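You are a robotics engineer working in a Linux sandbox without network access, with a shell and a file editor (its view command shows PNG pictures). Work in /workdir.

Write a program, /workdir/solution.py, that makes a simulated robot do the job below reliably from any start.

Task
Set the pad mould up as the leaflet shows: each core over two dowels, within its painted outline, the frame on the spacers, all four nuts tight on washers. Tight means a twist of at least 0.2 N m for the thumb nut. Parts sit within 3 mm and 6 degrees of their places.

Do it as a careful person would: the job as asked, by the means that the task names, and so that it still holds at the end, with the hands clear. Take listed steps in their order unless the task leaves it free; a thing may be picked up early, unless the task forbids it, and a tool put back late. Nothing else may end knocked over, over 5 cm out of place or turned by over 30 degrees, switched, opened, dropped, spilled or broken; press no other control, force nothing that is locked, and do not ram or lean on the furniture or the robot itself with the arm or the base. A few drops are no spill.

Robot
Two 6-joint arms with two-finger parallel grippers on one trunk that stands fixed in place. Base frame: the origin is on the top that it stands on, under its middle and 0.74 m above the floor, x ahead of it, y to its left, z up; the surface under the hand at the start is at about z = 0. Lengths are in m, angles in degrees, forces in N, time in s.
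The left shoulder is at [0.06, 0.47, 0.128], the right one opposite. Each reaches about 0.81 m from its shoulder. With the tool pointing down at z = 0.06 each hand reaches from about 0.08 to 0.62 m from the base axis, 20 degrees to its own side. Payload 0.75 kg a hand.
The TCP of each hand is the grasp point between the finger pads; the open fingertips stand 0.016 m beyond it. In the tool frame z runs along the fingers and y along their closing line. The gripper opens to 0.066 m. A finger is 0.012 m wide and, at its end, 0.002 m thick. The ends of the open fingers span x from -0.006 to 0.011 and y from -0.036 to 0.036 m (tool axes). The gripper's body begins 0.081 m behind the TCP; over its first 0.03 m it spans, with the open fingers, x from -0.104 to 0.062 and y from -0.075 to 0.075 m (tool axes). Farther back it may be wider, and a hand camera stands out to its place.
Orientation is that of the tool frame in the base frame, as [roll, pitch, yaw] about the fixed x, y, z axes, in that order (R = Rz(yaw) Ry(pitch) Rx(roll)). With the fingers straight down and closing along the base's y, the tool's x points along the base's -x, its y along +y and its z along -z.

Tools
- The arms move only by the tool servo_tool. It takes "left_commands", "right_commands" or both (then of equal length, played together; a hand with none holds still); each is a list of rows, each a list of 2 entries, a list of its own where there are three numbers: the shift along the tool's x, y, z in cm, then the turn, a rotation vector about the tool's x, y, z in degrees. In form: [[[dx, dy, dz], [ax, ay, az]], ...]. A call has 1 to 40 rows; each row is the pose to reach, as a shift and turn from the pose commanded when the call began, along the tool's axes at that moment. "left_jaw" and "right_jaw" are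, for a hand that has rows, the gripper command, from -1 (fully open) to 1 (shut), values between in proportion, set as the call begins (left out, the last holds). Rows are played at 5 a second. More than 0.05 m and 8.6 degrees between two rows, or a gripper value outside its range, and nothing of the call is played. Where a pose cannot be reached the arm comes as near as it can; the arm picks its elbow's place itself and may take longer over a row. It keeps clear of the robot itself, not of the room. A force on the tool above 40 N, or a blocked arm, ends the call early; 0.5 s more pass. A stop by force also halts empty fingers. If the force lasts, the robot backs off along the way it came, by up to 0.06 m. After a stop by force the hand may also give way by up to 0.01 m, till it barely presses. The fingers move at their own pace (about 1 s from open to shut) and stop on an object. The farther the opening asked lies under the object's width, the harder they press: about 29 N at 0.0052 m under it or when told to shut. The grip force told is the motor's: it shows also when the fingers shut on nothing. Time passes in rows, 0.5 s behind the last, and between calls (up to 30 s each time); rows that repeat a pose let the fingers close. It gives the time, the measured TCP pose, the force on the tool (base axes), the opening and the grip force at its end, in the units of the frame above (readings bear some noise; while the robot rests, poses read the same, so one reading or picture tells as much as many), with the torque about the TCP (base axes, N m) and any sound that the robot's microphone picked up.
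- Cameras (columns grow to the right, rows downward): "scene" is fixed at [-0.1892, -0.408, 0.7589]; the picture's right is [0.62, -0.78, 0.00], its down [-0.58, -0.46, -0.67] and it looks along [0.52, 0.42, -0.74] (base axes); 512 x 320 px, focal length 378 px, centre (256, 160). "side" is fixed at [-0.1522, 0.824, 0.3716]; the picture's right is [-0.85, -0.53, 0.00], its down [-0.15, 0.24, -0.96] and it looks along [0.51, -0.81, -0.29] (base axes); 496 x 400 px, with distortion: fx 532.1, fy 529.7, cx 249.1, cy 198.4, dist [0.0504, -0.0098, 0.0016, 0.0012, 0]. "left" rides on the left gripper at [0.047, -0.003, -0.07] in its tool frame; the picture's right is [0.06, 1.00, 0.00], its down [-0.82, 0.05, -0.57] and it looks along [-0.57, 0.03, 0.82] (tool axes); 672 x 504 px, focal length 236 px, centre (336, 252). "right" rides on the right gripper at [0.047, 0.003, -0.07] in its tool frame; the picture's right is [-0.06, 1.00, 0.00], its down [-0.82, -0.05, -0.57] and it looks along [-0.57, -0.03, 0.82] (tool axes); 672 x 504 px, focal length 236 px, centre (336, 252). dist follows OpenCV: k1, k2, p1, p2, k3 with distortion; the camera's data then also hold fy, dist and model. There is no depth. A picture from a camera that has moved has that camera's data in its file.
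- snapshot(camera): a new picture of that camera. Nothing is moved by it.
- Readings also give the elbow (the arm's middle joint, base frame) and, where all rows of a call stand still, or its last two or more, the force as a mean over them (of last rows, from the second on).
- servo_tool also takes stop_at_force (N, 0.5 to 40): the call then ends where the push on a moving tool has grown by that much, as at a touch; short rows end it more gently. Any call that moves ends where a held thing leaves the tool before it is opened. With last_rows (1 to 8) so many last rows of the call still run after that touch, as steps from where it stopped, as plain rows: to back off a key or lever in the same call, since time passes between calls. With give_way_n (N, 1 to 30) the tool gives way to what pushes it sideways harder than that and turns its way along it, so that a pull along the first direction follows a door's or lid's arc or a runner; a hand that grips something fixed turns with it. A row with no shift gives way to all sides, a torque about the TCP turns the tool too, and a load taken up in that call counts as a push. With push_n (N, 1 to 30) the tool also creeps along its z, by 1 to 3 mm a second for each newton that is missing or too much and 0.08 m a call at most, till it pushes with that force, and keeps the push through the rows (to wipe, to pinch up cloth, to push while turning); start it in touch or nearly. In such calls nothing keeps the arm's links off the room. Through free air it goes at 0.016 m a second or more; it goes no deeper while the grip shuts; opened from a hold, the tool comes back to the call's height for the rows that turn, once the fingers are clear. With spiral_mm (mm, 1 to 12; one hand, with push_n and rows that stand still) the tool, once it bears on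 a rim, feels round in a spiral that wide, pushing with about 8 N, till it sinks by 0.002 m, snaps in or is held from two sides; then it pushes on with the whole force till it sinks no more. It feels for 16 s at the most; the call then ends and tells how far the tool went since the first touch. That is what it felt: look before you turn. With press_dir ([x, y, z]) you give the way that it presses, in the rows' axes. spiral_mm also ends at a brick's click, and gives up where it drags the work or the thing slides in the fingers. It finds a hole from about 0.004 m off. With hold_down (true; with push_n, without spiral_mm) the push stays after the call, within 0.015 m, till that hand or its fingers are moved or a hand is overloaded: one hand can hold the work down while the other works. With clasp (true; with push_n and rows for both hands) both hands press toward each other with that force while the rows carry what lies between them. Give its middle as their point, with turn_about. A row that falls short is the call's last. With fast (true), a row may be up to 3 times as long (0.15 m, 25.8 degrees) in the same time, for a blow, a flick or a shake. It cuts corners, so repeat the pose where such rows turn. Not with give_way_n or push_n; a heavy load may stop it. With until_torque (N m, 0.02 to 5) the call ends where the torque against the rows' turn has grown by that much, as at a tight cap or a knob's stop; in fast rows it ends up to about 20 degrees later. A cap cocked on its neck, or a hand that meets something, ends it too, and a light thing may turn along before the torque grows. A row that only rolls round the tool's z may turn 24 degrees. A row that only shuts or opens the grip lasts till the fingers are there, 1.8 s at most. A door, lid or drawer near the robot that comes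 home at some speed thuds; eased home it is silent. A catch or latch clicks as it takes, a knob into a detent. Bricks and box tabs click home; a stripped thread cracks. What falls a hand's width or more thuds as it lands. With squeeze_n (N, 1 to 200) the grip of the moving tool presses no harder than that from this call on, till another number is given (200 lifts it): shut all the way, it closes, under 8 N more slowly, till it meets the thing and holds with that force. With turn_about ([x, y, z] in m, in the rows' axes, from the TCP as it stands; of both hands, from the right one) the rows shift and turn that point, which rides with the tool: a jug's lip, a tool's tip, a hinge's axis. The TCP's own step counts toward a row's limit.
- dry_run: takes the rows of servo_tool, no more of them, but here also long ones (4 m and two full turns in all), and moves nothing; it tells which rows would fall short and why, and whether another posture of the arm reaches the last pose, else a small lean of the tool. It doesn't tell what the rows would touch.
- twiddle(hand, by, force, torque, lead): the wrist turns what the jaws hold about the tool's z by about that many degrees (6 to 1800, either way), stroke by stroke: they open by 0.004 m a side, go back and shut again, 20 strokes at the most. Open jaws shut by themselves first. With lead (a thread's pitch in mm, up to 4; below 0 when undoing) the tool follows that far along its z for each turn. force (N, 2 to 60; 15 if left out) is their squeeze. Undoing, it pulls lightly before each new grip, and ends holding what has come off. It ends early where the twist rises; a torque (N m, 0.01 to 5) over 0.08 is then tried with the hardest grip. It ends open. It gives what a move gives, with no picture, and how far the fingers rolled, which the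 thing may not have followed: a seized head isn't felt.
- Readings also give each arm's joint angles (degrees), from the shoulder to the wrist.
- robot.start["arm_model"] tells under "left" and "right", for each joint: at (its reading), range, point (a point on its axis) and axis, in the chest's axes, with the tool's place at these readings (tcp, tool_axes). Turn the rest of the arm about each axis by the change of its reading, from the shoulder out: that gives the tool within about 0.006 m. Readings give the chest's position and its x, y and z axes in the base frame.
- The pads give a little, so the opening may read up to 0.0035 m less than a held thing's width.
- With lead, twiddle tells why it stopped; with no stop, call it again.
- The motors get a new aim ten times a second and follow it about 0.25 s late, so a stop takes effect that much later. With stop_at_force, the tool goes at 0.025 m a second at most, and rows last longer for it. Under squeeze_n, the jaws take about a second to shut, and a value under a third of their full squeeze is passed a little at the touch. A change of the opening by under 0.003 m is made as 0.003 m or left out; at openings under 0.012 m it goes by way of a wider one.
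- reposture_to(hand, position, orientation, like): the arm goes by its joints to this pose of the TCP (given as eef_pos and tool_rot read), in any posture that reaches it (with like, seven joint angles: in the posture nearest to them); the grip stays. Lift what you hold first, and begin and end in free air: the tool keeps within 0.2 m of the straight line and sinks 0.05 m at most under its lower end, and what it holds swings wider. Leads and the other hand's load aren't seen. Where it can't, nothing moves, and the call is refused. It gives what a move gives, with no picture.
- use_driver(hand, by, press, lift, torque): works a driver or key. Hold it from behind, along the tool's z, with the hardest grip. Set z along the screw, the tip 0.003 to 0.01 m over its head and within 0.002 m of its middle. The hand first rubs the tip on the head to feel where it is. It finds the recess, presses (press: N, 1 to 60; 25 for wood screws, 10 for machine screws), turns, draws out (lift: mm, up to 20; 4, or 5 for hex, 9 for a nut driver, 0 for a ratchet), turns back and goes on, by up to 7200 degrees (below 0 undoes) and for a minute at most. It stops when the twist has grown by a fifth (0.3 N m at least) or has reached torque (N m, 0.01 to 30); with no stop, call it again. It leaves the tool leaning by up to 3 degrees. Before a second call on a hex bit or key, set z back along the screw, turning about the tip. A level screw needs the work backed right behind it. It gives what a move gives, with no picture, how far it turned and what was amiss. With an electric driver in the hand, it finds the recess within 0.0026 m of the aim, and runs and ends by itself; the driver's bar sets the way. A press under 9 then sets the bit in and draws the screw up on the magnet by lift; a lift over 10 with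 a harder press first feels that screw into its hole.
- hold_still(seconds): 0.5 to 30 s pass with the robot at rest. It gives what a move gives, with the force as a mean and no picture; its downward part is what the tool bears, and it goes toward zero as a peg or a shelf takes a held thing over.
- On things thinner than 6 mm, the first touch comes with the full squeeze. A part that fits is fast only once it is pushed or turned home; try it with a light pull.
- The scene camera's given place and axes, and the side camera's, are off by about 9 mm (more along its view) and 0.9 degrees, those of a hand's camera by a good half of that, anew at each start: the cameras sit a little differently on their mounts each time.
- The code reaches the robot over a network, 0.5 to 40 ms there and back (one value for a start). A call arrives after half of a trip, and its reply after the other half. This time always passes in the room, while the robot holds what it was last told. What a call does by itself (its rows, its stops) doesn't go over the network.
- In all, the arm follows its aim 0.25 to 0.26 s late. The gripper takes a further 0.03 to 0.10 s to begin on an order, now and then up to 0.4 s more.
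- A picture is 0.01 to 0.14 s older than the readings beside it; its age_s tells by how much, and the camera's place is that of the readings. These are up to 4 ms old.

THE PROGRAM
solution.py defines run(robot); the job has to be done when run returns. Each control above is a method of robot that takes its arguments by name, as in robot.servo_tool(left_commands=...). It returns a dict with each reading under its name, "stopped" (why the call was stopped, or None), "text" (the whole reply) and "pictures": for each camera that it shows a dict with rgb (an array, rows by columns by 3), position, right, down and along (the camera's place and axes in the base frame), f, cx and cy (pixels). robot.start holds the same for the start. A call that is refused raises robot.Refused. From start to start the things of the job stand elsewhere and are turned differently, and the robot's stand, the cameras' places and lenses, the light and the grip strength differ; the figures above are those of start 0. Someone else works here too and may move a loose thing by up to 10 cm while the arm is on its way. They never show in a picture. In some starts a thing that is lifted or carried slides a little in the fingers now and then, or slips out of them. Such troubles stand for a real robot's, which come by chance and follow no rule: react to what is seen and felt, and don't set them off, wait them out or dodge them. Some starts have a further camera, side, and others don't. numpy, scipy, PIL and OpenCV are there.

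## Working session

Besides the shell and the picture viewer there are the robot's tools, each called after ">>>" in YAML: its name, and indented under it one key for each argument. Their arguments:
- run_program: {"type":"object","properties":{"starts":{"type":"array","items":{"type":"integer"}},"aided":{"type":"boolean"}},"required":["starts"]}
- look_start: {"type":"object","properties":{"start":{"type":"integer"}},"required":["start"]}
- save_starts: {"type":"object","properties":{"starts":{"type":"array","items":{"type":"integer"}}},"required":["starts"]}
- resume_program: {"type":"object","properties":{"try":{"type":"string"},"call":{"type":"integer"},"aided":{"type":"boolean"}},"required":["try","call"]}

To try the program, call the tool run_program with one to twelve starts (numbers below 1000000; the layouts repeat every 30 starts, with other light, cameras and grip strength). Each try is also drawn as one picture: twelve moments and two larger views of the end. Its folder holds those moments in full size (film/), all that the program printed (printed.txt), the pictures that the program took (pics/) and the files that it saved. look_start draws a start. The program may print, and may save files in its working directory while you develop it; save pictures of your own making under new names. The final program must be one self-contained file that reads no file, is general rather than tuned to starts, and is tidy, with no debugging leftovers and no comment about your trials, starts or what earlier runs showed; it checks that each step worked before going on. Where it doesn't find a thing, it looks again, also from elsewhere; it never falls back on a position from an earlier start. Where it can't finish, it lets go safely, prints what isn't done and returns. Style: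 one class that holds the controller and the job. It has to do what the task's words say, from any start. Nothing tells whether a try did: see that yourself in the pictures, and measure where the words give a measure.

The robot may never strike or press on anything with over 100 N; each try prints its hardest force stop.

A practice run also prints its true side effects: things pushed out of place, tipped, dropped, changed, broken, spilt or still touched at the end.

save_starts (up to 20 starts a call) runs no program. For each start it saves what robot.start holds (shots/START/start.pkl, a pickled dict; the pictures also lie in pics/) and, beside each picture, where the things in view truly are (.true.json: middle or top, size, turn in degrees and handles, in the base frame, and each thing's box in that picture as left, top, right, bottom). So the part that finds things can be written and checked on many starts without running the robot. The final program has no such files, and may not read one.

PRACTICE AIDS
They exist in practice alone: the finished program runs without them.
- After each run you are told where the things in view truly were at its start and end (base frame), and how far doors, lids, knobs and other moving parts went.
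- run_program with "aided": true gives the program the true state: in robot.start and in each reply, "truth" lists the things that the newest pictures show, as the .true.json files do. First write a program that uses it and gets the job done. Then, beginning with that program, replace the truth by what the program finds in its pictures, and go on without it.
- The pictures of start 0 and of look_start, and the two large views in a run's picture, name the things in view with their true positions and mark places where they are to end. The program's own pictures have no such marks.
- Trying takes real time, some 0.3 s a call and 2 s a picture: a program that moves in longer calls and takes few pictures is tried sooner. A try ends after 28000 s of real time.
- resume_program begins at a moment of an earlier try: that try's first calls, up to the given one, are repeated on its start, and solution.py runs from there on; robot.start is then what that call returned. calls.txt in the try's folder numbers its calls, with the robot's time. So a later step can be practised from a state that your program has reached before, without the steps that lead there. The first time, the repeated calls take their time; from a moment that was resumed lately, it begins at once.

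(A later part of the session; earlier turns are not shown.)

```bash
cd /workdir && cat src/c_things.py src/d_job.py
```

```text
# ---------------------------------------------------------------------------------- the things

PINCH, FIRM_PINCH = np.array([3, 0, 11]) * MM, np.array([3.2, 0, 13.5]) * MM


def smooth_loop(points, n=96):
    loop = np.fft.irfft(np.fft.rfft(points, axis=0), n, axis=0) * n / len(points) * MM
    return np.c_[loop, np.zeros(n)]


def mirrored(loop):
    return loop[::-1] * [-1, 1, 1]


def widened(loop, margin):
    return loop + margin * np.cross(outline(loop)[:, 3:6], UP)


def solid(size, at=(0, 0, 0), round=False, flat=False):
    """A box or an upright cylinder, by its size and the middle of its bottom in mm. Things can lie on a flat one."""
    return Record(pose=pose((np.array(at) + UP * size[2] / 2) * MM), half=np.array(size) * MM / 2, round=round, flat=flat)


def new_kind(name, edges, solids, **more):
    """A kind of thing: its edges as seen from a place in its own axes, its solids, and spheres that fill them."""
    spheres = []
    for part in solids:
        r = part.half.min()
        steps = [np.linspace(r - half, half - r, 1 + int(np.ceil((half - r) / (8 * MM)))) for half in part.half]
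        spheres += [(*point, r) for point in moved(part.pose, np.array(np.meshgrid(*steps)).reshape(3, -1).T)]
    return Record(**{"round": False, "cants": np.eye(4)[None], "windows": (), "close_edges": edges, "symmetries": np.eye(4)[None], **more},
                  name=name, edges=edges, solids=solids, spheres=np.array(spheres))


def grasps(holds, spins, pitches, pinch=PINCH):
    """Tool poses, in a thing's axes, that pinch it at one of the points given in mm."""
    return np.array([pose(np.array(hold) * MM, pointing(spin * DEG, pitch * DEG)) @ pose(-pinch)
                     for hold in holds for spin in spins for pitch in pitches])


def plate(name, size, edges, solids=(), **more):
    """A flat kind of thing. Its origin is the middle of its top face."""
    edges = np.vstack(edges)
    return new_kind(name, lambda eye: edges, [solid(size, (0, 0, -size[2]), flat=name != "leaflet"), *solids],
                    size=np.array(size) * MM, rise=size[2] * MM,
                    cloud=(np.mgrid[:2, :2, :2].reshape(3, -1).T - [0.5, 0.5, 1]) * size * MM, **more)


def turned(name, profile, bore, holds, leans, coloured, pinch=PINCH):
    """A round kind of part, from radii and heights in mm. Its origin is its middle, z its axis.

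    It is pinched at the heights in holds and may be found at these leans. coloured tells which
    colours can be its own.
    """
    radius, rise = np.max(profile, 0)
    rims = [circle(UP * z * MM, r * MM, n=32) for r, z in profile]
    cloud = np.vstack(rims)[:, :3]

    def close_edges(eye):
        found = [silhouette(cloud, eye, n=40)]
        for rim, shoulder in ((rims[0], rims[1]), (rims[-1], rims[-2])):
            if (eye[2] - rim[0, 2]) * np.sign(rim[0, 2]) > 0.3 * norm(eye):
                front = ((eye - 2 * rim[:, :3])[:, :2] * rim[:, :2]).sum(1) > 0
                found += [rim[front][::2], circle(UP * rim[0, 2], bore * MM, n=12)] if bore else [rim, shoulder[front]]
        return np.vstack(found)

    def edges(eye):
        if bore:
            return close_edges(eye)
        # A solid steel pin mirrors its surroundings: from afar only its end shows well.
        return circle(UP * np.sign(eye[2]) * (rise - 0.5) * MM, (radius - 0.42) * MM)

    ends = [0, np.pi] if profile[0][0] == profile[-1][0] else [0]
    return new_kind(name, edges, [solid((2 * radius, 2 * radius, 2 * rise), (0, 0, -rise), True)], round=True,
                    radius=radius * MM, rise=rise * MM, width=2 * radius * MM, cloud=cloud, leans=np.array(leans) * DEG,
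                    close_edges=close_edges, coloured=coloured, face=circle(UP * (rise - 1) * MM, (bore + radius) / 2 * MM, n=12)[:, :3],
                    symmetries=np.array([pose(0 * UP, about(1, end) @ about(2, spin * DEG))
                                         for end in ends for spin in range(0, 360, 15)]),
                    grasps=grasps(np.outer(holds, UP), [0], range(-135, 136, 5), pinch))


def core(name, side):
    """A pad core. Its origin lies in its bottom face, between its holes."""
    foot, crown = widened(PAINTED, -1.6 * MM) - CORE_PLACE, np.array([-0.9, 11, 0]) * MM
    cloud = np.vstack([crown + (foot - crown) * scale + UP * z * MM for z, scale in (
        (0, 1), (18, 1), (23, 0.967), (27, 0.89), (30, 0.8), (33, 0.665), (35, 0.35), (36, 0.1))]) * [side, 1, 1]
    solids = [solid((size, size, height), (x * side, y, 0), True)
              for size, height, x, y in ((52, 33, 0, 22), (52, 33, 0, 2), (42, 30, 1.5, -17), (26, 26, 5, -37))]
    return new_kind(name, lambda eye: silhouette(cloud, eye, n=80), solids, rise=0, width=51 * MM, cloud=cloud,
                    cants=pose(UP * 11 * MM, about(1, np.array([0, -7.5, 7.5, -11.5, 11.5]) * DEG)) @ pose(-UP * 11 * MM),
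                    grasps=grasps([(-0.6 * side, 11, 11)], [-90, 90], range(-45, 46, 5)))


def steely(r, g, b):
    return (np.abs(r - b) < 0.09 * (r + g + b)) & (2 * g - r - b < 0.08 * (r + g + b)) & (g > 65)


def black(r, g, b):
    return r + g + b < 190


def brassy(r, g, b):
    return (r - b > 0.15 * (r + g + b)) & (g - b > 0.55 * (r - b))


PAINTED = smooth_loop([
    (-40.87, 51.59), (-51.47, 49.23), (-60.55, 43.46), (-67.71, 35.41), (-72.59, 25.85), (-75.11, 15.46),
    (-75.42, 4.79), (-73.87, -5.65), (-70.77, -15.81), (-66.44, -25.45), (-61.08, -34.43), (-54.75, -42.61),
    (-46.31, -49.89), (-37.21, -50.58), (-31.47, -42.2), (-28.58, -32.06), (-26.39, -21.92), (-24.43, -11.4),
    (-22.73, -0.97), (-21.38, 9.61), (-20.7, 20.09), (-21.22, 30.64), (-24.04, 40.77), (-30.74, 48.72)])
WINDOW = widened(PAINTED, 2 * MM)
CORE_PLACE = np.array([-47.5, 0.2, 0]) * MM
HOLES = np.array([(-47, 24, 0), (-45, -18, 0), (47, 24, 0), (45, -18, 0)]) * MM
STUDS = np.array([(-102, -50, 0), (102, 50, 0), (102, -50, 0), (-102, 50, 0)]) * MM
STUD_HEIGHT, PEG_HEIGHT = 37 * MM, 7 * MM
PEGS, CUPS = (np.array([(x, y, 0) for y in (-81.2, -27.1, 27.1, 81.2)]) * MM for x in (-32, 96.4))
# What is painted on the base or sunk into it: the outlines, the letters and the holes.
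MARKINGS = ([Record(cloud=widened(loop, 2 * MM), windows=[widened(loop, -2 * MM)], rise=0) for loop in (PAINTED, mirrored(PAINTED))]
            + [Record(cloud=rectangle((0.011, 0.017), 0)[:, :3] + [x, 3 * MM, 0], windows=()) for x in (-46 * MM, 46 * MM)]
            + [Record(cloud=circle(hole, 6.3 * MM)[:, :3], windows=()) for hole in HOLES])
GREEN = np.array([0.8, -0.8, 0])

BASE = plate("mould base", (240, 140, 20),
             [outline(loop + UP * 0.6 * MM, BRIGHT, 0.8 * MM) for loop in (PAINTED, mirrored(PAINTED))]
             + [rectangle((0.24, 0.14), 0)] + [circle(hole, 5.5 * MM, BRIGHT) for hole in HOLES],
             [solid((8, 8, STUD_HEIGHT / MM), stud / MM, True) for stud in STUDS])
FRAME = plate("clamp frame", (240, 140, 6),
              [outline(WINDOW), outline(mirrored(WINDOW)), rectangle((0.24, 0.14), 0)] + [circle(stud, 4.8 * MM) for stud in STUDS],
              [solid((12, 50, 41))], windows=(WINDOW, mirrored(WINDOW)), width=12 * MM, grasps=grasps([(0, 0, 20)], [-90, 90], range(-30, 31, 5)))
RACK = plate("board of small parts", (270, 220, 8),
             [rectangle((0.27, 0.22), 0, GREEN)] + [circle(cup + UP * 10 * MM, r * MM, n=12) for cup in CUPS for r in (5.7, 9.8)],
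             [solid((20, 20, 10), cup / MM, True) for cup in CUPS] + [solid((14, 14, 7), peg / MM, True) for peg in PEGS])
BOARD = plate("board of large parts", (270, 280, 8), [rectangle((0.27, 0.28), 0, GREEN)])
LEAFLET = plate("leaflet", (300, 420, 60), [rectangle((0.3, 0.42), 0, ANY, 0.01)])
CORES = core("left pad core", 1), core("right pad core", -1)
DOWEL = turned("dowel", [(3.6, -13.5), (4.92, -11.6), (4.92, 11.6), (3.6, 13.5)], 0, [8.5, 3], [0], steely)
SPACER = turned("spacer", [(8.65, -6), (8.65, 6)], 4.5, [1.5], [0, 38, 90], black)
WASHER = turned("washer", [(11.65, -3), (11.65, 3)], 4.35, [1], [0, 25], steely)
NUT = turned("thumb nut", [(7.5, -7), (13, -3), (13, 6.4), (12.6, 7)], 4.35, [2], [0, 42, 90, 180], brassy, PINCH * [0.3, 1, 1])
STUD_TOP = np.vstack([circle(UP * STUD_HEIGHT + UP * z * MM, r * MM, n=24)[:, :3] for r, z in ((3, 0), (4, -1), (4, -11))])
THREAD_PITCH, NUT_SEAT = 1.25 * MM, 30.4 * MM


def stud_edges(stud, eye):
    edges = silhouette(STUD_TOP + stud, eye, n=32)
    return edges[edges[:, 2] > STUD_HEIGHT - 10.5 * MM]


def place(kind, at, height, depth, bite=2.3, guide=None):
    """A place in the base's axes, with heights in mm.

    A part goes in by depth, and is past all chamfers after bite. guide gives the edges of its hole or stud.
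    """
    return Record(kind=kind, pose=pose(at + UP * height * MM), depth=depth * MM, bite=bite * MM, guide=guide and partial(guide, at))


PLACES = ([place(DOWEL, hole, 1, 12.5, 3.5, lambda hole, eye: circle(hole, 5.5 * MM, BRIGHT, 24)) for hole in HOLES]
          + [place(kind, CORE_PLACE * [side, 1, 1], 0, 16.5, 6.5) for kind, side in zip(CORES, (1, -1))]
          + [place(SPACER, stud, 6, 37, guide=stud_edges) for stud in STUDS]
          + [place(FRAME, 0 * UP, 18, 25)]
          + [place(WASHER, stud, 20.6, 19.4, guide=stud_edges) for stud in STUDS]
          + [place(NUT, stud, 37.7, 6.3, guide=stud_edges) for stud in STUDS])


# ---------------------------------------------------------------------------------- the job

HOVER = 0.04
RELAY_COST = 3.5
TWIST = 0.3
LEAST_MATCH = 0.3
SEARCH = [r * MM * np.array([np.cos(a * DEG), np.sin(a * DEG), 0])
          for r, angles in ((0, (0, 0)), (1.3, (0, 180, 60, 240, 120, 300)), (2.5, (0, 180, 45, 225, 135, 315, 90, 270))) for a in angles]


class Trouble(Exception):
    """A step went wrong."""


class Stuck(Exception):
    """The job can't go on."""


class MouldSetter:
    """Drives both arms and does the job."""

    def __init__(self, robot):
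        self.robot = robot
        self.left, self.right = self.arms = [self.new_arm(name) for name in ("left", "right")]
        self.read(robot.start)
        for arm in self.arms:
            arm.aim = forward(arm.q, arm.shoulder)
        self.marks, self.things, self.missed, self.astray, self.filled = [], [], [], [], {}
        self.base, self.mould_lost, self.tight = None, False, set()
        self.leaflet = Record(kind=LEAFLET, pose=self.leaning_leaflet(0.45, 0.1))
        self.fixtures = [solid((4000, 4000, 1000), (0, 0, -1000), flat=True), solid((120, 120, 600), (-10, 0, 0), True)]
        self.fixtures += [solid((width, width, height), (*arm.shoulder[:2] / MM, 0), True)
                          for arm in self.arms for width, height in ((225, 25), (200, 170))]

    def new_arm(self, name):
        start = self.robot.start
        return Record(name=name, side=1 if name == "left" else -1,
                      shoulder=np.add(start["arm_model"][name]["point"][1], start["chest position"]),
                      mount=CAMERA_MOUNT[name], faults=np.zeros(len(FAULT_SPREAD)), load=None,
                      lag=np.c_[np.zeros(6), JOINT_PLAY, np.full(6, -2.7 * DEG)],
                      lag_spread=np.tile(np.diag([0.5, 0.1, 0.5]) ** 2, (6, 1, 1)))

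    # ------------------------------------------------------------------------------ moving

    def read(self, reply):
        self.reply = reply
        for arm in self.arms:
            axes = Rotation.from_euler("xyz", reply[arm.name + "_tool_rot"], degrees=True).as_matrix()
            arm.q = backward(pose(reply[arm.name + "_eef_pos"], axes), arm.shoulder)
            arm.width = reply[arm.name + "_width"]

    def tool(self, arm, q=None):
        return true_tool(arm.q if q is None else q, arm.shoulder, arm.faults)

    def joints(self, arm, T):
        return joints_for(T, arm.shoulder, arm.faults)

    def send(self, arm, aims, **options):
        """Plays commanded tool poses, one a row. Tells whether all of them ran."""
        for first in range(0, len(aims), 40):
            part = aims[first:first + 40]
            rows = (twist(inv(arm.aim) @ part).reshape(-1, 2, 3) * [[100], [1 / DEG]]).tolist()
            try:
                self.read(self.robot.servo_tool(**{arm.name + "_commands": rows}, **options))
            except self.robot.Refused as refusal:
                raise Trouble(f"a move was refused: {refusal}") from None
            arm.aim = part[-1]
            if self.reply["stopped"] or "out of reach" in self.reply["text"]:
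                self.stop = self.reply["stopped"] or "out of reach"
                self.anchor(arm)
                return False
        return True

    def anchor(self, arm):
        """Makes the commanded pose known again, after a call that has changed it by itself."""
        arm.aim = forward(arm.q + (arm.lag * lag_terms(arm.q, 0)).sum(-1), arm.shoulder)
        with suppress(self.robot.Refused):
            self.read(self.robot.reposture_to(
                hand=arm.name, position=arm.aim[:3, 3].tolist(), like=self.reply[arm.name + "_joint angles"],
                orientation=Rotation.from_matrix(arm.aim[:3, :3]).as_euler("xyz", degrees=True).tolist()))

    def drive(self, arm, path, press=0.0, rest=0, **options):
        """Follows a path of joint angles, leading each joint by its sag and by its friction's play.

        press is a downward force that is built up along the way.
        """
        begin = arm.q
        steps = np.diff(path, axis=0, prepend=[begin])
        sense = np.clip(steps / (np.abs(steps).max(1, keepdims=True) + 1e-9)
                        * np.abs(path[-1] - begin).max() / (0.08 * DEG), -1, 1)
        aims = path + (arm.lag * lag_terms(path, sense)).sum(-1)
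        if press:
            rise = (self.tool(arm, path[-1] + 1e-4 * np.eye(6))[:, 2, 3] - self.tool(arm, path[-1])[2, 3]) / 1e-4
            aims -= np.linspace(0, press, len(path) + 1)[1:, None] * rise / JOINT_STIFFNESS
        aims = forward(np.vstack([aims] + [aims[-1]] * rest), arm.shoulder)
        return self.send(arm, aims, **options)

    def learn_lag(self, arm, begin, sense):
        """Updates each joint's sag and play from where a free move has left it."""
        travelled = (arm.q - begin) / DEG
        lag, terms = backward(arm.aim, arm.shoulder) - arm.q, lag_terms(arm.q, sense)
        for j, (h, spread) in enumerate(zip(terms, arm.lag_spread)):
            spread += np.diag([min(0.03 + 0.015 * norm(travelled), 0.5), 0.01, 0]) ** 2
            if abs(travelled[j]) > 0.15 and sense[j]:
                noise = min(0.1 + 0.01 * abs(travelled[j]), 0.25) * max(50 * DEG / arm.q[2], 1) ** 2
                gain = spread @ h / (h @ spread @ h + noise ** 2)
                arm.lag[j] += gain * np.clip(lag[j] - h @ arm.lag[j], -1.5 * DEG, 1.5 * DEG)
                spread -= np.outer(gain, h @ spread)
            else:
                slack, play = lag[j] - h[::2] @ arm.lag[j, ::2], abs(arm.lag[j, 1] * lag_terms(arm.q, 1)[j, 1])
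                arm.lag[j, 0] += slack - np.clip(slack, -play, play)

    def follow(self, arm, path, rest=0):
        """A move through free air."""
        begin = arm.q
        if not self.drive(arm, path, rest=rest):
            raise Trouble(f"the {arm.name} arm stopped: {self.stop}")
        self.learn_lag(arm, begin, np.sign(path[-1] - (path[-2] if len(path) > 1 else begin)))

    def paced(self, arm, path, speed):
        """Points along a path of joint angles, one a row, that start and end gently."""
        T = forward(path, arm.shoulder)
        hops = twist(inv(T[:-1]) @ T[1:])
        rows = np.maximum(norm(hops[:, :3], axis=1) / (0.2 * speed), norm(hops[:, 3:], axis=1) / (min(speed, 0.16) * 45 * DEG))
        rows = np.r_[0, np.cumsum(rows + 1e-9)]
        n = int(np.ceil(rows[-1] + min(rows[-1], 2)))
        beat = np.minimum(np.minimum(np.arange(n) + 1, n - np.arange(n)), 2) - 0.5
        beat = np.minimum(beat, 1) * np.where(np.arange(n) == n - 1, 0.6, 1)
        at = np.cumsum(beat) / beat.sum() * rows[-1]
        return np.stack([np.interp(at, rows, joint) for joint in path.T], 1)

    def straight(self, arm, goal):
        """Joint angles along the straight line from the tool to a pose."""
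        T = self.tool(arm)
        return self.joints(arm, T @ step(np.linspace(0, 1, 12)[:, None] * twist(inv(T) @ goal)))

    def glide(self, arm, goal, speed=0.08, rest=0):
        self.follow(arm, self.paced(arm, self.straight(arm, goal), speed), rest)

    def settle(self, arm, goal, tolerance=0.6 * MM, point=(0, 0, 0), tries=5, height=1.5 * MM):
        """Nudges the arm till a point of the tool is level with its place at the goal. Gives the miss."""
        for k in range(tries + 1):
            miss = moved(self.tool(arm), point) - moved(goal, point)
            if k == tries or (norm(miss[:2]) < tolerance and abs(miss[2]) < height):
                return miss
            self.glide(arm, goal, 0.02, rest=1)

    def grip(self, arm, width, **options):
        jaw = {arm.name + "_jaw": float(np.clip(1 - 2 * width / FULL_OPEN, -1, 1))}
        self.send(arm, arm.aim[None], **jaw, **options)

    def known(self, kind, placed=False):
        return [thing for thing in self.things if thing.kind is kind and thing.placed == placed]

    def obstacles(self, ignore=()):
        """The solids of everything known that isn't in a hand."""
        skipped = [*ignore, self.left.load, self.right.load]
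        return self.fixtures + [Record(pose=thing.pose @ part.pose, half=part.half, round=part.round, flat=part.flat)
                                for thing in [self.leaflet, *self.things] if not any(thing is other for other in skipped)
                                for part in thing.kind.solids]

    def spheres(self, arm):
        """The hand and its load, as spheres in the tool's axes."""
        spheres = hand_spheres(arm.width)
        if arm.load:
            spheres = np.vstack([spheres, np.c_[moved(arm.held, arm.load.kind.spheres[:, :3]), arm.load.kind.spheres[:, 3]]])
        return spheres

    def clearance(self, T, spheres, blocks):
        """The least gap between spheres that ride with the tool, at each pose T, and the blocks."""
        centres = moved(T, spheres[:, :3])
        low, high = centres.min((0, 1)) - 0.08, centres.max((0, 1)) + 0.08
        gap = np.full(len(T), 0.04)
        for solid in blocks:
            extent = np.abs(solid.pose[:3, :3]) @ solid.half
            if (solid.pose[:3, 3] + extent > low).all() and (solid.pose[:3, 3] - extent < high).all():
                gap = np.minimum(gap, (distance_to(solid, centres) - spheres[:, 3]).min(1))
        return gap

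    def travel(self, arm, goal, speed=0.16, width=None):
        """Goes to a pose by the lowest arch that keeps the hand and its load clear of everything."""
        if width is not None and abs(arm.width - width) > 2 * MM:
            self.grip(arm, width)
        end, spheres, blocks = self.joints(arm, goal), self.spheres(arm), self.obstacles()
        s, options = np.linspace(0, 1, 41), []
        for height in (0, 0.03, 0.06, 0.1, 0.15):
            ramp = 0.25 if height else 0
            across = np.clip((s - 0.6 * ramp) / (1 - 1.2 * ramp), 0, 1)
            path = arm.q + across[:, None] * (end - arm.q)
            arch = height * np.minimum(np.minimum(s, 1 - s) / 0.25, 1)
            T = forward(path, arm.shoulder)
            span = norm(T[:, :3, 3] - HAND * T[:, :3, 2] - arm.shoulder, axis=1)
            tip = arch / span * np.clip((span - 0.3) / 0.2, 0, 1)
            rest = arch / FOREARM * np.clip((0.5 - span) / 0.2, 0, 1)
            path[1:-1] = limited(path + np.c_[0 * s, -tip, -rest, 0 * s, tip + rest, 0 * s])[1:-1]
            gap = self.clearance(self.tool(arm, path), spheres, blocks)
            wanted = np.minimum(np.minimum(gap[0] - 2 * MM + 0.05 * s, gap[-1] - 2 * MM + 0.05 * (1 - s)), 0.022)
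            options.append(((gap - wanted).min(), path))
            if options[-1][0] >= 0:
                break
        self.follow(arm, self.paced(arm, max(options, key=lambda option: option[0])[1], speed), rest=1)

    def park(self, arm):
        self.travel(arm, pose([0.37, arm.side * 0.41, 0.16], pointing(0, 0)))

    # ------------------------------------------------------------------------------ looking

    def view_of(self, arm, picture):
        view = Record(arm=arm, q=arm.q, width=arm.width, rgb=np.asarray(picture["rgb"], np.uint8),
                      f=picture["f"], centre=np.array([picture["cx"], picture["cy"]]) - 0.5)
        return self.placed(view)

    def placed(self, view):
        view.camera = self.tool(view.arm, view.q) @ view.arm.mount
        view.free = unhidden(view, view.arm.mount, view.width)
        return view

    def look(self, arm):
        return self.view_of(arm, self.robot.snapshot(camera=arm.name)["pictures"][arm.name])

    def facing(self, arm, point, distance, axes):
        """Tool poses with these axes that show the point in the free part of the picture."""
        ray = arm.mount[:3, :3] @ unit(np.array([0, -0.58, 1]))
        return pose(point - axes @ (arm.mount[:3, 3] + distance * ray), axes)

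    def find_mount(self, arm, views):
        """Finds where the camera sits on the hand, from the outline of the open fingers."""
        nominal = CAMERA_MOUNT[arm.name]
        edges = finger_edges(FULL_OPEN)
        edges[:, :3], edges[:, 3:6] = moved(inv(nominal), edges[:, :3]), edges[:, 3:6] @ nominal[:3, :3]
        rgb = np.mean([view.rgb for view in views], 0).astype(np.uint8)
        view = Record(rgb=rgb, f=views[0].f, centre=views[0].centre, camera=np.eye(4),
                      free=np.pad(np.ones(np.array(rgb.shape[:2]) - 8, bool), 4))
        shade = cv2.GaussianBlur(np.minimum(LINEAR[rgb].mean(2) ** (1 / GAMMA), 0.3), (0, 0), 2)
        shifts, few = np.mgrid[-16:17, -16:17, -16:17].reshape(3, -1).T[::2] * MM, edges[::3]
        normals = unit(project(view, few[:, :3] + 1e-4 * few[:, 3:6])[0] - project(view, few[:, :3])[0])[:, ::-1] * [-1, 1]
        pixels = project(view, few[:, :3] + shifts[:, None])[0]
        score = (sample(shade, pixels + 3 * normals) - sample(shade, pixels - 3 * normals)).sum(1)
        fits = []
        for _ in range(4):
            shift = shifts[np.argmax(score)]
            score[norm(shifts - shift, axis=1) < 4 * MM] = -np.inf
            fits.append(fit([view], lambda eye: edges, pose(shift), [5 * MM] * 3 + [0.5 * DEG] * 3, (6, 4, 3, 2, 2)))
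        arm.mount = nominal @ inv(max(fits, key=lambda found: found.score).pose)

    def mark(self, view, thing, found):
        """Notes a sighting of a level thing, for the arms' calibration."""
        spread = inv(found.information + np.diag([1e2] * 3 + [1] * 3)) * 0.3 + np.diag([0.4 * MM] * 3 + [0.1 * DEG] * 3) ** 2
        self.marks.append(Record(arm=view.arm, q=view.q, thing=thing, seen=inv(view.camera) @ found.pose,
                                 weight=inv(np.linalg.cholesky(spread))))

    def calibrate(self):
        """Fits the faults of both arms' readings, and the places of the things sighted, to the sightings."""
        things = list({id(mark.thing): mark.thing for mark in self.marks}.values())
        n, sets = len(FAULT_SPREAD), []
        for k, arm in enumerate(self.arms):
            marks = [mark for mark in self.marks if mark.arm is arm]
            if marks:
                sets.append((k, arm, np.array([m.q for m in marks]), np.array([arm.mount @ m.seen for m in marks]),
                             np.array([m.weight for m in marks]),
                             [[thing is m.thing for thing in things].index(True) for m in marks]))

        def places(x):
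            x = x[2 * n:].reshape(-1, 3) * 0.01
            return pose(np.c_[x[:, :2], [thing.pose[2, 3] for thing in things]], about(2, x[:, 2] * 10))

        def misfit(x):
            T, misses = places(x), [x[:2 * n], (x - start)[2 * n:] * 0.05]
            for k, arm, q, seen, weight, index in sets:
                tool = true_tool(q, arm.shoulder, x[k * n:k * n + n] * FAULT_SPREAD)
                miss = (weight @ twist(inv(tool @ seen) @ T[index])[..., None])[..., 0]
                misses.append((miss / (1 + (miss ** 2).sum(1, keepdims=True) / 50) ** 0.4).ravel())
            return np.concatenate(misses)

        start = np.concatenate([arm.faults / FAULT_SPREAD for arm in self.arms]
                               + [[*thing.pose[:2, 3] / 0.01, heading(thing.pose) * 10] for thing in things])
        x = least_squares(misfit, start, method="lm", ftol=1e-4).x
        for k, arm in enumerate(self.arms):
            arm.faults = x[k * n:k * n + n] * FAULT_SPREAD
        for thing, T in zip(things, places(x)):
            thing.pose = T
```

```bash
cd /workdir && cat src/e_find.py
```

```text
    def surfaces(self, ignore=None, margin=0.0):
        """The solids on whose tops things can lie, widened by a margin."""
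        return [Record(pose=shifted(part.pose, -UP * 0.02), half=part.half + [margin, margin, 0.02], round=False)
                for part in self.obstacles([ignore]) if part.flat]

    def ground(self, points, margin=0.0, ignore=None):
        """The height of the highest flat top within margin of the points."""
        height = np.zeros(np.shape(points)[:-1])
        for top in self.surfaces(ignore, margin):
            over = (np.abs(moved(inv(top.pose), points)[..., :2]) < top.half[:2]).all(-1)
            height = np.maximum(height, over * (top.pose[2, 3] + top.half[2]))
        return height

    def fit_large(self, views, kind, T, loose=False):
        """Fits a large level thing near T. Its score tells how well the views, one by one, show it there."""
        spread = [0.03] * 3 + [0.2] * 3 if loose else [0.01, 0.01, 2 * MM, 0.005, 0.005, 0.1]
        found = fit(views, kind.edges, T, spread, (12, 8, 5, 3, 2) if len(views) == 1 else (12, 8, 5))
        fits = [fit([view], kind.edges, found.pose, [2 * MM] * 3 + [0.005] * 3, (4, 2)) for view in views]
        found.score = sum(one.score * one.total for one in fits) / (found.total + 40)
        return found

    def search_large(self, views, kind, z, region, loose=False):
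        """The best fit of a large thing that lies level, with its origin at height z, within the region."""
        margin = norm(kind.edges(UP)[:, :2], axis=1).max()
        size = max(margin / 50, 1.5 * MM) * (1.3 if loose else 1)
        poses = [flat(0, 0, z, yaw) for yaw in np.arange(0, 2 * np.pi, 2.5 * size / margin)]
        poses = EdgeMap(views, region, margin, size, 1.2).search(kind.edges, poses, 8, margin / 5)
        best = max((self.fit_large(views, kind, T, loose) for T in poses), key=lambda found: found.score, default=None)
        if best:
            others = [self.fit_large(views, kind, best.pose @ flat(0, 0, 0, k * np.pi / 2), loose) for k in (1, 2, 3)]
            best = max([best] + others, key=lambda found: found.score)
            return best if best.score > 0.4 else None

    def sight(self, view, thing, loose=False):
        """Finds a level thing near its known pose in one view, and notes that for the calibration."""
        if thing.kind.round:
            found = fit([view], thing.kind.edges, thing.pose, [2 * MM] * 3 + [0] * 3, (4, 2))
            good = found.count > 14 and found.share > 0.7
            found.information[:3, :3] *= 0.5
            found.information[3:] = found.information[:, 3:] = 0
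        else:
            spread = [0.03] * 3 + [0.2] * 3 if loose else [5 * MM, 5 * MM, 4 * MM, 0.015, 0.015, 0.03]
            found = fit([view], thing.kind.edges, thing.pose, spread, (8, 5, 3, 2))
            if loose and (found.count < 100 or found.share < 0.75):
                region = np.repeat(thing.pose[:2, 3], 2) + np.array([-1, 1, -1, 1]) * 0.08
                found = self.search_large([view], thing.kind, thing.pose[2, 3], region, True) or found
            good = found.count > 60 and found.share > 0.65
        if good:
            self.mark(view, thing, found)
        return good

    def add(self, kind, T):
        self.things.append(Record(kind=kind, pose=T, placed=False, failed=[]))
        return self.things[-1]

    def misses_at(self, T):
        return sum(norm((T - thing.pose)[:3, 3]) < 5 * MM for thing in self.missed)

    def add_large(self, views, kind, z, region, loose=False):
        found = self.search_large(views, kind, z, region, loose)
        if found:
            return self.add(kind, flat(*found.pose[:2, 3], z, heading(found.pose)))

    def leaning_leaflet(self, x, y):
        return pose([x, y, 7 * MM], about(1, -60 * DEG)) @ pose([LEAFLET.size[0] / 2, 0, 0])

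    def find_leaflet(self, views):
        """Fits the leaflet, which leans behind the base, so that the hands can keep off it."""
        views = sorted(views, key=lambda view: -view.camera[0, 2])[:3]
        fits = [fit(views, LEAFLET.edges, self.leaning_leaflet(x, y), [0.01, 0.03, 0.02, 0.05, 0.02, 0.05], (20, 12, 6, 3))
                for x in np.arange(0.44, 0.6, 0.025) for y in np.arange(0.02, 0.2, 0.035)]
        best = max(fits, key=lambda found: found.count)
        if best.share > 0.4:
            self.leaflet.pose = best.pose

    def resting_poses(self, kind, z):
        """The ways in which a round part may rest on a top at height z."""
        poses = []
        for lean in kind.leans:
            yaws = np.arange(0, 180 if kind is not NUT and lean > 1.5 else 360, 20) if np.sin(lean) > 0.1 else [0]
            height = z + kind.radius * np.sin(lean) + kind.rise * abs(np.cos(lean))
            poses += [pose(UP * height, about(2, yaw * DEG) @ about(1, lean)) for yaw in yaws]
        return poses

    def fit_part(self, views, kind, T, slack=4 * MM):
        """Fits a round part near T. Its score tells how well each view shows it there, colour included."""
        def colour(T):
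            colours = np.concatenate([sample(view.rgb, project(view, moved(T, kind.face))[0][None])[0] for view in views])
            return min(kind.coloured(*colours.T.astype(float)).mean() / 0.7, 1)

        views = [view for view in views if in_sight(view, *project(view, moved(T, kind.cloud))).mean() > 0.6]
        views = sorted(views, key=lambda view: norm(view.camera[:3, 3] - T[:3, 3]))[:6]
        if not views or colour(T) < 0.4:
            return Record(pose=T, score=0)
        lean = np.arccos(min(abs(T[2, 2]), 1))
        leaning = 3 * DEG < lean < 87 * DEG
        spread = [slack, slack, leaning * (slack if len(views) > 1 else 0.3 * MM), 0, 0.3 * leaning, 0.3 * (lean > 3 * DEG)]
        found = fit(views, kind.edges, T, spread, (6, 4, 3), pose(T[:3, 3], about(2, np.arctan2(T[1, 2], T[0, 2]))))
        scores = [fit([view], kind.edges, found.pose, [0.6 * MM] * 3 + [0] * 3, (2,)).score for view in views]
        found.score = np.sum(scores) / (len(views) + 0.5) * colour(found.pose) * (0.88 if leaning else 1)
        if leaning and abs(found.pose[2, 2]) > np.cos(9 * DEG) and len(views) > 1:
            found.score /= 2
        return found

    def unmasked(self, view, things, markings=False):
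        """The view without the things and the free parts of the studs, and if asked without the base's markings."""
        framed = bool(self.known(FRAME, True))
        cloud = np.vstack([circle(UP * z, 4 * MM)[:, :3] for z in (18 * MM * framed, STUD_HEIGHT)])
        shapes = [Record(cloud=cloud + stud, windows=()) for stud in STUDS] + MARKINGS * (markings and not framed)
        return without(view, things + [Record(kind=shape, pose=self.base.pose) for shape in shapes])

    def small_things(self, but=None):
        return [thing for thing in self.things if (thing.kind.round or thing.kind in CORES) and thing is not but]

    def forget(self, thing):
        self.things.remove(thing)
        self.missed.append(thing)

    def relocate(self, view, thing, least):
        """Finds the thing anew, near where it should be, in a close view. Tells whether it matches at least so well."""
        kind, T = thing.kind, thing.pose
        clear, axes = self.unmasked(view, self.small_things(thing), kind.round), about(2, np.arctan2(T[1, 2], T[0, 2]))
        lean = np.arccos(min(abs(T[2, 2]), 1))
        spread = ([2 * MM, 2 * MM, 0.3 * MM, 0, 0.1 * (3 * DEG < lean < 87 * DEG), 0.1 * (lean > 3 * DEG)] if kind.round
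                  else [5 * MM, 5 * MM, 1 * MM, 0.003, 0.003, 0.05])

        def best(*rings):
            starts = [shifted(T, shift) for radius, n in rings for shift in circle(0, radius * MM, n=n)[:, :3]]
            fits = [fit([clear], kind.close_edges, start, spread, (8, 5, 3, 2)[kind.round:], pose(start[:3, 3], axes)) for start in starts]
            for found in fits:
                found.score *= min(found.total / 30, 1)
            return max(fits, key=lambda found: found.score)

        found = best((0, 1), (3, 4))
        if found.score < 0.45:
            other = best((6, 8), (10, 12))
            found = other if other.score > max(found.score + 0.12, 0.35) else found
        self.note('  relocate', kind.name, '%.2f %.2f' % (found.score, found.share), (found.pose - thing.pose)[:3, 3] / MM)
        self.shown(view, [(thing.pose, kind.close_edges), (found.pose, kind.close_edges)])
        if found.score < least * 0.8 ** self.misses_at(T):
            return False
        thing.pose = found.pose
        return True

    def candidates(self, views, region, kind):
        """Poses at which the views may show a round part within the region, likeliest first."""
        views = [self.unmasked(view, self.small_things(), True) for view in views]
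        edge_map = EdgeMap(views, region, 0.025, MM, 0.6)
        levels = {leaning: [self.ground(edge_map.places, margin) for margin in (-reach, reach)]
                  for leaning, reach in ((False, 3 * MM), (True, 0.012))}
        heights, lift = set(np.unique(levels[True])), PEG_HEIGHT * (kind is WASHER)
        behind, places = moved(inv(self.leaflet.pose), edge_map.places), edge_map.places[..., :2]
        free = (behind[..., 2] > 8 * MM) | (np.abs(behind[..., 1]) > LEAFLET.size[1] / 2)
        for part in self.obstacles():
            if part.round and not (kind is WASHER and part.half[0] < 8 * MM):
                free &= norm(places - part.pose[:2, 3], axis=2) > min(part.half[0], 2 * part.half[2]) + 3 * MM
        cups = np.zeros_like(free)
        for rack in self.known(RACK) if kind is DOWEL else ():
            cups = norm(places[:, :, None] - moved(rack.pose, CUPS)[:, :2], axis=3).min(2) < 4 * MM

        def allowed(T):
            bottom, (low, high) = moved(T, kind.cloud)[:, 2].min(), levels[abs(T[2, 2]) < 0.99]
            return (free | cups & (T[2, 2] > 0.99)) & (bottom > low - 2 * MM) & (bottom < high + lift + 2 * MM)

        poses = [T for z in heights | {RACK.size[2] + lift} for T in self.resting_poses(kind, z)]
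        fits = [self.fit_part(views, kind, T) for lean in kind.leans for T in edge_map.search(
            kind.edges, [T for T in poses if abs(T[2, 2] - np.cos(lean)) < 0.01], 20, 0.8 * kind.radius, allowed)]
        if kind is DOWEL:
            fits += [Record(pose=shifted(T, -UP * 2 * MM), score=1.6 * contrast) for z in heights
                     for contrast, T in edge_map.streaks(z + 7 * MM, 4, free * (levels[False][0] == z))]
        for found in fits:
            found.score *= 0.75 ** self.misses_at(found.pose)
        return sorted((found for found in fits if found.score > 0.17), key=lambda found: -found.score)

    def search_parts(self, views, region, kind):
        """Adds the round parts that the views show, till none of the kind is missing. Doubtful ones get a close look."""
        arm, refuted = views[0].arm, []
        for found in self.candidates(views, region, kind):
            middle = found.pose[:3, 3]
            if not self.missing(kind) or len(refuted) == 7:
                break
            if min(distance_to(part, middle) for part in self.obstacles()) > 2 * MM and all(
                    norm((found.pose - T)[:3, 2:] * [0.01, 1]) > 5 * MM for T in refuted):
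                thing = self.add(kind, levelled(found.pose))
                self.note('FOUND', kind.name, '%.2f' % found.score, middle / MM, 'lean %.0f' % (np.arccos(min(found.pose[2, 2], 1)) / DEG))
                if (found.score < 0.5 or kind is DOWEL) and not (
                        self.vantage(arm, middle, 0.135) and self.relocate(self.look(arm), thing, LEAST_MATCH)):
                    self.forget(thing)
                    refuted.append(found.pose)

    def missing(self, kind):
        return sum(goal.kind is kind for goal in PLACES) - sum(thing.kind is kind for thing in self.things)

    def reaches(self, arm, T):
        """Travels to a pose from which to look. Tells whether the arm got there."""
        try:
            self.travel(arm, T)
        except Trouble:
            return False
        return True

    def vantage(self, arm, point, distance, slant=10 * DEG):
        """Takes the hand's camera to where it looks down on a point, if the arm can get there."""
        yaw, tilt = np.array(np.meshgrid(np.arange(0, 360, 15), np.arange(-40, 41, 10))).reshape(2, -1) * DEG
        for farther in (0, 0.02, 0.04):
            poses = self.facing(arm, point, distance + farther, pointing(yaw, tilt))
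            q = self.joints(arm, poses)
            good = within_reach(q, 2 * DEG) & (self.clearance(poses, self.spheres(arm), self.obstacles()) > 0.022)
            if good.any():
                self.make_room(arm)
                cost = np.abs(tilt - slant) + 0.1 * norm(q - arm.q, axis=1) + 0.1 * np.abs(q[:, 5]) + 9 * ~good
                return self.reaches(arm, poses[np.argmin(cost)])
        return False

    def survey(self, arm, xs, ys, distance):
        """Views of a grid of points on the table."""
        points = [np.array([x, y, 0.01]) for k, y in enumerate(ys) for x in xs[::(-1) ** k]]
        return [self.look(arm) for point in points if self.vantage(arm, point, distance)]

    def tour(self, arm, count):
        """Looks at the base from postures that differ widely, to calibrate the arm."""
        yaw, tilt, side = np.array(np.meshgrid(np.arange(0, 360, 20), [-30, -15, 0, 15, 30], [-22, 0, 22])).reshape(3, -1) * DEG
        axes = pointing(yaw, tilt) @ about(0, side)
        poses = np.concatenate([self.facing(arm, self.base.pose[:3, 3], d, axes) for d in (0.2, 0.26)])
        q = self.joints(arm, poses)
        good = within_reach(q, 4 * DEG) & (q[:, 2] > 36 * DEG) & (q[:, 4] > 30 * DEG) & (np.abs(q[:, 5]) < 125 * DEG)
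        good &= self.clearance(poses, hand_spheres(FULL_OPEN), self.obstacles()) > 0.035
        poses, q = poses[good], q[good] * [2, 2, 1.5, 1, 1, 0.6]
        chosen = [int(np.argmax(poses[:, 2, 3] - 0.5 * poses[:, 2, 2] - 0.1 * np.abs(q[:, 5])))]
        while len(chosen) < count:
            chosen.append(int(np.argmax(norm(q[:, None] - q[chosen], axis=2).min(1))))
        here, views = chosen[0], []
        while chosen:
            here = min(chosen, key=lambda k: norm(q[k] - q[here]))
            chosen.remove(here)
            if self.reaches(arm, poses[here]):
                views.append(self.look(arm))
                if self.sight(views[-1], self.base, sum(mark.arm is arm for mark in self.marks) < 4):
                    self.calibrate()
        return views

    def refresh(self, views, things):
        """Improves the calibration by the flat things in these views, and places the views anew."""
        for view in views:
            for thing in things:
                if thing:
                    self.sight(view, thing)
        self.calibrate()
        return [self.placed(view) for view in views]

    def find_base(self):
        """Finds the mould base with the left hand's camera, or failing that with the right one's."""
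        for arm in self.arms:
            self.make_room(arm)
            for x, y in (0.28, 0.08), (0.2, 0.18), (0.36, 0.18), (0.24, 0), (0.36, -0.05), (0.3, 0.3), (0.3, -0.2):
                if self.vantage(arm, np.array([x, y, 0]), 0.3):
                    view = self.look(arm)
                    self.base = self.add_large([view], BASE, BASE.size[2], (0.05, 0.55, y - 0.28, y + 0.28), True)
                    if self.base and self.sight(view, self.base, True):
                        return self.calibrate()
                    self.things.clear()
        raise Stuck("the mould base can't be found")

    def find_large_parts(self):
        views = self.survey(self.left, [0.16, 0.26, 0.36, 0.46], [0.24, 0.36, 0.48], 0.24)
        aside, region = [without(view, [self.base]) for view in views], (0.1, 0.6, 0.1, 0.65)
        board = self.add_large(aside, BOARD, BOARD.rise, (0.15, 0.55, 0.15, 0.6))
        frame = self.add_large(aside, FRAME, BOARD.rise + FRAME.rise, region)
        views = self.refresh(views, [self.base, board, frame])
        for kind in CORES:
            self.add_large([without(view, [self.base]) for view in views], kind, BOARD.rise, region)

    def find_small_parts(self):
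        views = self.survey(self.right, [0.26, 0.4], [-0.12, -0.3], 0.28)
        rack = self.add_large(views, RACK, RACK.rise, (0.15, 0.55, -0.45, 0))
        self.refresh(views, [rack])
        x, y = rack.pose[:2, 3] if rack else (0.36, -0.22)
        views = self.survey(self.right, x + np.arange(-0.26, 0.15, 0.08), y + np.array([0.115, 0, -0.115]), 0.19)
        views = self.refresh(views, [rack, self.base])
        for kind in NUT, WASHER, SPACER, DOWEL:
            self.search_parts([without(view, [self.base]) for view in views], (0.02, x + 0.2, y - 0.26, y + 0.24), kind)
        self.refresh(views, [thing for thing in self.things if thing.kind.round and thing.pose[2, 2] > 0.999])

    def get_bearings(self):
        """Calibrates each arm and its camera on the mould base, and finds the things on its side of the table."""
        first = [self.view_of(arm, self.robot.start["pictures"][arm.name]) for arm in self.arms]
        for view in first:
            self.find_mount(view.arm, [view])
        self.park(self.right)
        self.find_base()
        for arm, view, find_parts in zip(self.arms, first, (self.find_large_parts, self.find_small_parts)):
            self.tag = "tour"
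            self.make_room(arm)
            views = self.tour(arm, 8)
            self.find_mount(arm, views + [view])
            views = self.refresh(views, [])
            if arm is self.left:
                self.find_leaflet(views)
            self.tag = "large" if arm is self.left else "parts"
            find_parts()
            if arm is self.left:
                self.park(arm)

    def look_for(self, kind, areas, distance):
        """Searches squares of the table, each given by its middle and half its width, till one more thing of the kind is found."""
        wanted = len(self.known(kind)) + 1
        for x, y, size in areas:
            arm = self.left if y > self.base.pose[1, 3] - 0.04 else self.right
            self.grip(arm, FULL_OPEN)
            steps = np.linspace(-1, 1, int(size / 0.06) + 1) * (size - 0.04)
            views = self.survey(arm, x + steps, y + steps, distance if kind.round else distance + 0.08)
            region = (max(x - size, 0), min(x + size, 0.65), max(y - size, -0.56), y + size)
            if views:
                (self.search_parts if kind.round else self.search_fallen)(views, region, kind)
            self.note('LOOKED', kind.name, np.array((x, y, size)) / MM, len(views), len(self.known(kind)), [(t.pose[:3, 3] / MM).round().tolist() for t in self.known(kind)])
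            if len(self.known(kind)) >= wanted:
                return

    def search_fallen(self, views, region, kind):
        """Adds a core or the frame that may lie on anything, and not quite level."""
        views = [self.unmasked(view, [thing for thing in self.things if thing.kind in (*CORES, FRAME)]) for view in views]
        if kind is FRAME:
            views = [without(view, [self.base]) for view in views]
        fits = []
        for z in {top.pose[2, 3] + top.half[2] for top in self.surfaces()}:
            level, loose = (self.search_large(views, kind, z + kind.rise, region, loose) for loose in (False, True))
            if level and abs(self.ground(level.pose[:3, 3], -0.01) - z) < MM:
                fits.append((level.score + 0.1, flat(*level.pose[:2, 3], z + kind.rise, heading(level.pose))))
            if loose:
                fits.append((loose.score, loose.pose))
        if fits:
            self.add(kind, max(fits, key=lambda found: found[0])[1])
```

```bash
cd /workdir && cat src/f_plan.py
```

```text
    # ------------------------------------------------------------------------------ planning

    def opening(self, kind):
        return min(kind.width + (9 if kind.round else 16) * MM, FULL_OPEN)

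    def stances(self, arm, thing, T, holds, slack=False, canted=False):
        """For a thing at pose T and each hold on it: the cost of the best tool pose, and that pose.

        The pose is raised a little where the fingertips would meet the top below them. With slack the
        margins are given up that planning keeps. Canted, the jaws may close on the thing a little askew.
        """
        poses = (T @ (thing.kind.cants if canted and not thing.kind.round else thing.kind.symmetries))[:, None] @ holds
        tilt = np.arccos(np.clip(-poses[..., 2, 2], -1, 1))
        cost = np.full(tilt.shape, np.inf)
        good = (tilt < (57 + 5 * slack) * DEG) & (np.abs(poses[..., 2, 1]) < 0.14 + 0.07 * (slack or canted))
        low, high = self.joints(arm, poses[good]), self.joints(arm, shifted(poses[good], UP * HOVER))
        fair = within_reach(low, (1 - slack) * DEG) & within_reach(high, -2 * DEG * slack) & (np.abs(low - high).max(1) < 35 * DEG)
        good[good] = fair
        if good.any():
            hand, tops, P = hand_spheres(self.opening(thing.kind)), self.surfaces(thing, 1.5 * MM), poses[good]
            tips = hand[:, 2] > 0
            lift = np.clip(0.7 * MM - self.clearance(P, hand[tips], tops), 0, (3.5 + 4.5 * slack) * MM)
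            P = shifted(P, UP * lift[:, None])
            blocks = [part for part in self.obstacles([thing]) if not part.flat]
            gap = np.minimum(np.minimum(self.clearance(P, hand[~tips], tops), self.clearance(P, hand, blocks)),
                             self.clearance(shifted(P, UP * 0.012), hand, blocks))
            room = np.minimum(np.minimum(low, high) - JOINT_LOW, JOINT_HIGH - low)[fair] / (np.array([8, 8, 18, 8, 12, 8]) * DEG)
            strain = np.maximum(1 - room.min(1), 0)
            cost[good] = np.where((gap > (1.5 - 2 * slack) * MM) & (self.clearance(P, hand[tips], tops) > 0.3 * MM),
                                  (tilt[good] / (20 * DEG)) ** 2 + 4 * np.exp(-gap / (5 * MM)) + 2 * strain ** 2
                                  + 0.2 * lift / MM + 0.1 * low[fair, 5] ** 2 + 80 * P[:, 2, 1] ** 2, np.inf)
            poses[good] = P
        return cost, poses

    def spots(self, thing, arm):
        """Roomy, flat places within the arm's reach at which the thing can be set down."""
        x, y = np.meshgrid(np.arange(0.19, 0.48, 0.01), np.arange(-0.36, 0.5, 0.01))
        points = np.c_[x.ravel(), y.ravel(), 0 * x.ravel()]
        size = norm(thing.kind.spheres[:, :2], axis=1).max() + thing.kind.spheres[0, 3]
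        points[:, 2] = self.ground(points, size + 6 * MM, thing)
        good = (points[:, 2] == self.ground(points, -size - 6 * MM, thing)) & (norm(points - arm.shoulder, axis=1) < 0.63)
        good &= norm(points[:, None] - moved(self.base.pose, HOLES), axis=2).min(1) > size + 0.015
        for doubt in self.missed:
            good &= norm(points[:, :2] - doubt.pose[:2, 3], axis=1) > size + 0.02
        for frame in self.known(FRAME) + self.known(FRAME, True):
            good &= (distance_to(FRAME.solids[0], moved(inv(frame.pose), points)) > size) | (frame is thing)
        room = np.min([distance_to(part, points + UP * 5 * MM) for part in self.obstacles([thing]) if not part.flat], 0) - size
        worth = np.where(good & (room > 0.012), np.minimum(room, 0.035) - 0.05 * np.abs(points[:, 1]) - 0.2 * points[:, 2], -np.inf)
        chosen = []
        while len(chosen) < 20 and np.isfinite(worth.max()):
            chosen.append(points[np.argmax(worth)])
            worth[norm(points - chosen[-1], axis=1) < 0.035 + 0.15 * abs(chosen[-1][1])] = -np.inf
        return chosen

    def rests(self, thing, arm, lying):
        """Poses in which the thing can be set down, standing or lying."""
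        kind, spots = thing.kind, self.spots(thing, arm)
        yaws = np.arange(0, 360, 45) * DEG
        if not kind.round:
            return [flat(*(spot + UP * kind.rise), yaw) for spot in spots[::3] for yaw in yaws]
        if lying:
            return [pose(spot + UP * kind.radius, about(2, yaw) @ about(1, np.pi / 2)) for spot in spots[::4] for yaw in yaws]
        return [pose(spot + UP * kind.rise) for spot in spots]

    def relay(self, arm, thing, holds, costs, goal_costs):
        """The best way to set the thing down, from one of these holds, so that it can go on from there.

        Gives the cost, the number of the hold and the thing's pose.
        """
        kind, best = thing.kind, (np.inf, 0, None)
        fair = np.flatnonzero(np.isfinite(costs))
        # From a hold that lets it stand up, it can also be handed on once more.
        further = np.where(kind.grasps[:, 2, 2] < -0.6, 4 * RELAY_COST, np.inf)
        for lying in (False, True) if len(fair) else ():
            for T in self.rests(thing, arm, lying):
                there = costs[fair] + self.stances(arm, thing, T, holds[fair])[0].min(0) + RELAY_COST
                for other, onward in zip(self.arms, goal_costs):
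                    onward = np.minimum(onward, further) if lying else onward
                    useful = there.min() + onward < min(best[0], there.min() + onward.min() + 8)
                    if useful.any():
                        cost = there.min() + (self.stances(other, thing, T, kind.grasps[useful])[0].min(0) + onward[useful]).min()
                        best = min(best, (cost, fair[np.argmin(there)], T), key=lambda option: option[0])
            if np.isfinite(best[0]):
                break
        return best

    def goal_costs(self, thing, goal):
        """For each arm and each hold, the cost of putting the thing in its place."""
        return [self.goal_stances(arm, thing, goal, thing.kind.grasps)[0].min(0) for arm in self.arms]

    def goal_stances(self, arm, thing, goal, holds, slack=False):
        """As stances, at a place of the mould; poses from which the camera sees more of the base cost less."""
        cost, poses = self.stances(arm, thing, self.base.pose @ goal.pose, holds, slack)
        outward = self.base.pose[:3, :3] @ unit(goal.pose[:3, 3] * [1, 1, 0])
        return cost + 0.5 * (1 + poses[..., :3, 0] @ outward) * thing.kind.round, poses

    def on_mould(self, thing):
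        return (np.abs(moved(inv(self.base.pose), thing.pose[:3, 3])[:2]) < BASE.size[:2] / 2).all()

    def plan(self, things, goal):
        """Which of the things to take with which arm, by which tool pose, and where to bring it.

        What lies on the mould is in the way, and is taken first.
        """
        things = [thing for thing in things if self.on_mould(thing)] or things
        goal_costs, options, picks = self.goal_costs(things[0], goal), [], []
        for thing in things:
            for arm, onward in zip(self.arms, goal_costs):
                cost, poses = self.stances(arm, thing, thing.pose, thing.kind.grasps, self.misses_at(thing.pose) > 0, canted=True)
                for name, T in thing.failed:
                    cost += 6 * (name == arm.name) * np.exp(-norm((poses - T)[..., :3, :3], axis=(2, 3)) / 0.5)
                poses, cost = poses[cost.argmin(0), np.arange(cost.shape[1])], cost.min(0)
                options.append(((cost + onward).min(), arm, thing, poses[np.argmin(cost + onward)], None))
                picks.append((cost.min() + 5 * (1 - abs(thing.pose[2, 2])), arm, thing, poses, cost))
        for least, arm, thing, poses, cost in sorted(picks, key=lambda pick: pick[0]):
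            if least + RELAY_COST + np.min(goal_costs) + 1 < min(option[0] for option in options):
                total, k, rest = self.relay(arm, thing, thing.kind.grasps, cost, goal_costs)
                options.append((total, arm, thing, poses[k], rest))
                if np.isfinite(total):
                    break
        cost, *best = min(options, key=lambda option: option[0])
        if not np.isfinite(cost):
            raise [self.lose(thing, "can't be brought to its place by either hand") for thing in things][0]
        return best

    def plan_stroke(self, nut, seat):
        """The arm, and the tool poses round the nut at its seat, for a long and easy clockwise stroke."""
        options, holds = [], NUT.grasps[NUT.grasps[:, 2, 2] < -0.7]
        for arm in self.arms:
            cost, poses = (np.concatenate([part[::-1]] * 2) for part in self.stances(arm, nut, seat, holds))
            smooth = np.abs(np.diff(self.joints(arm, poses), axis=0)).max(-1) < 40 * DEG
            options += [((cost[i:i + n + 1, j].mean() + 1) / n, arm, poses[i:i + n + 1, j])
                        for i, j in zip(*np.nonzero(np.isfinite(cost[:24]))) for n in range(2, 19) if smooth[i:i + n, j].all()]
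        cost, arm, poses = min(options, key=lambda option: option[0], default=(np.inf, None, None))
        if not np.isfinite(cost):
            raise Trouble("no hand can turn the nut")
        return arm, poses[0], (len(poses) - 1) * 15 * DEG
```

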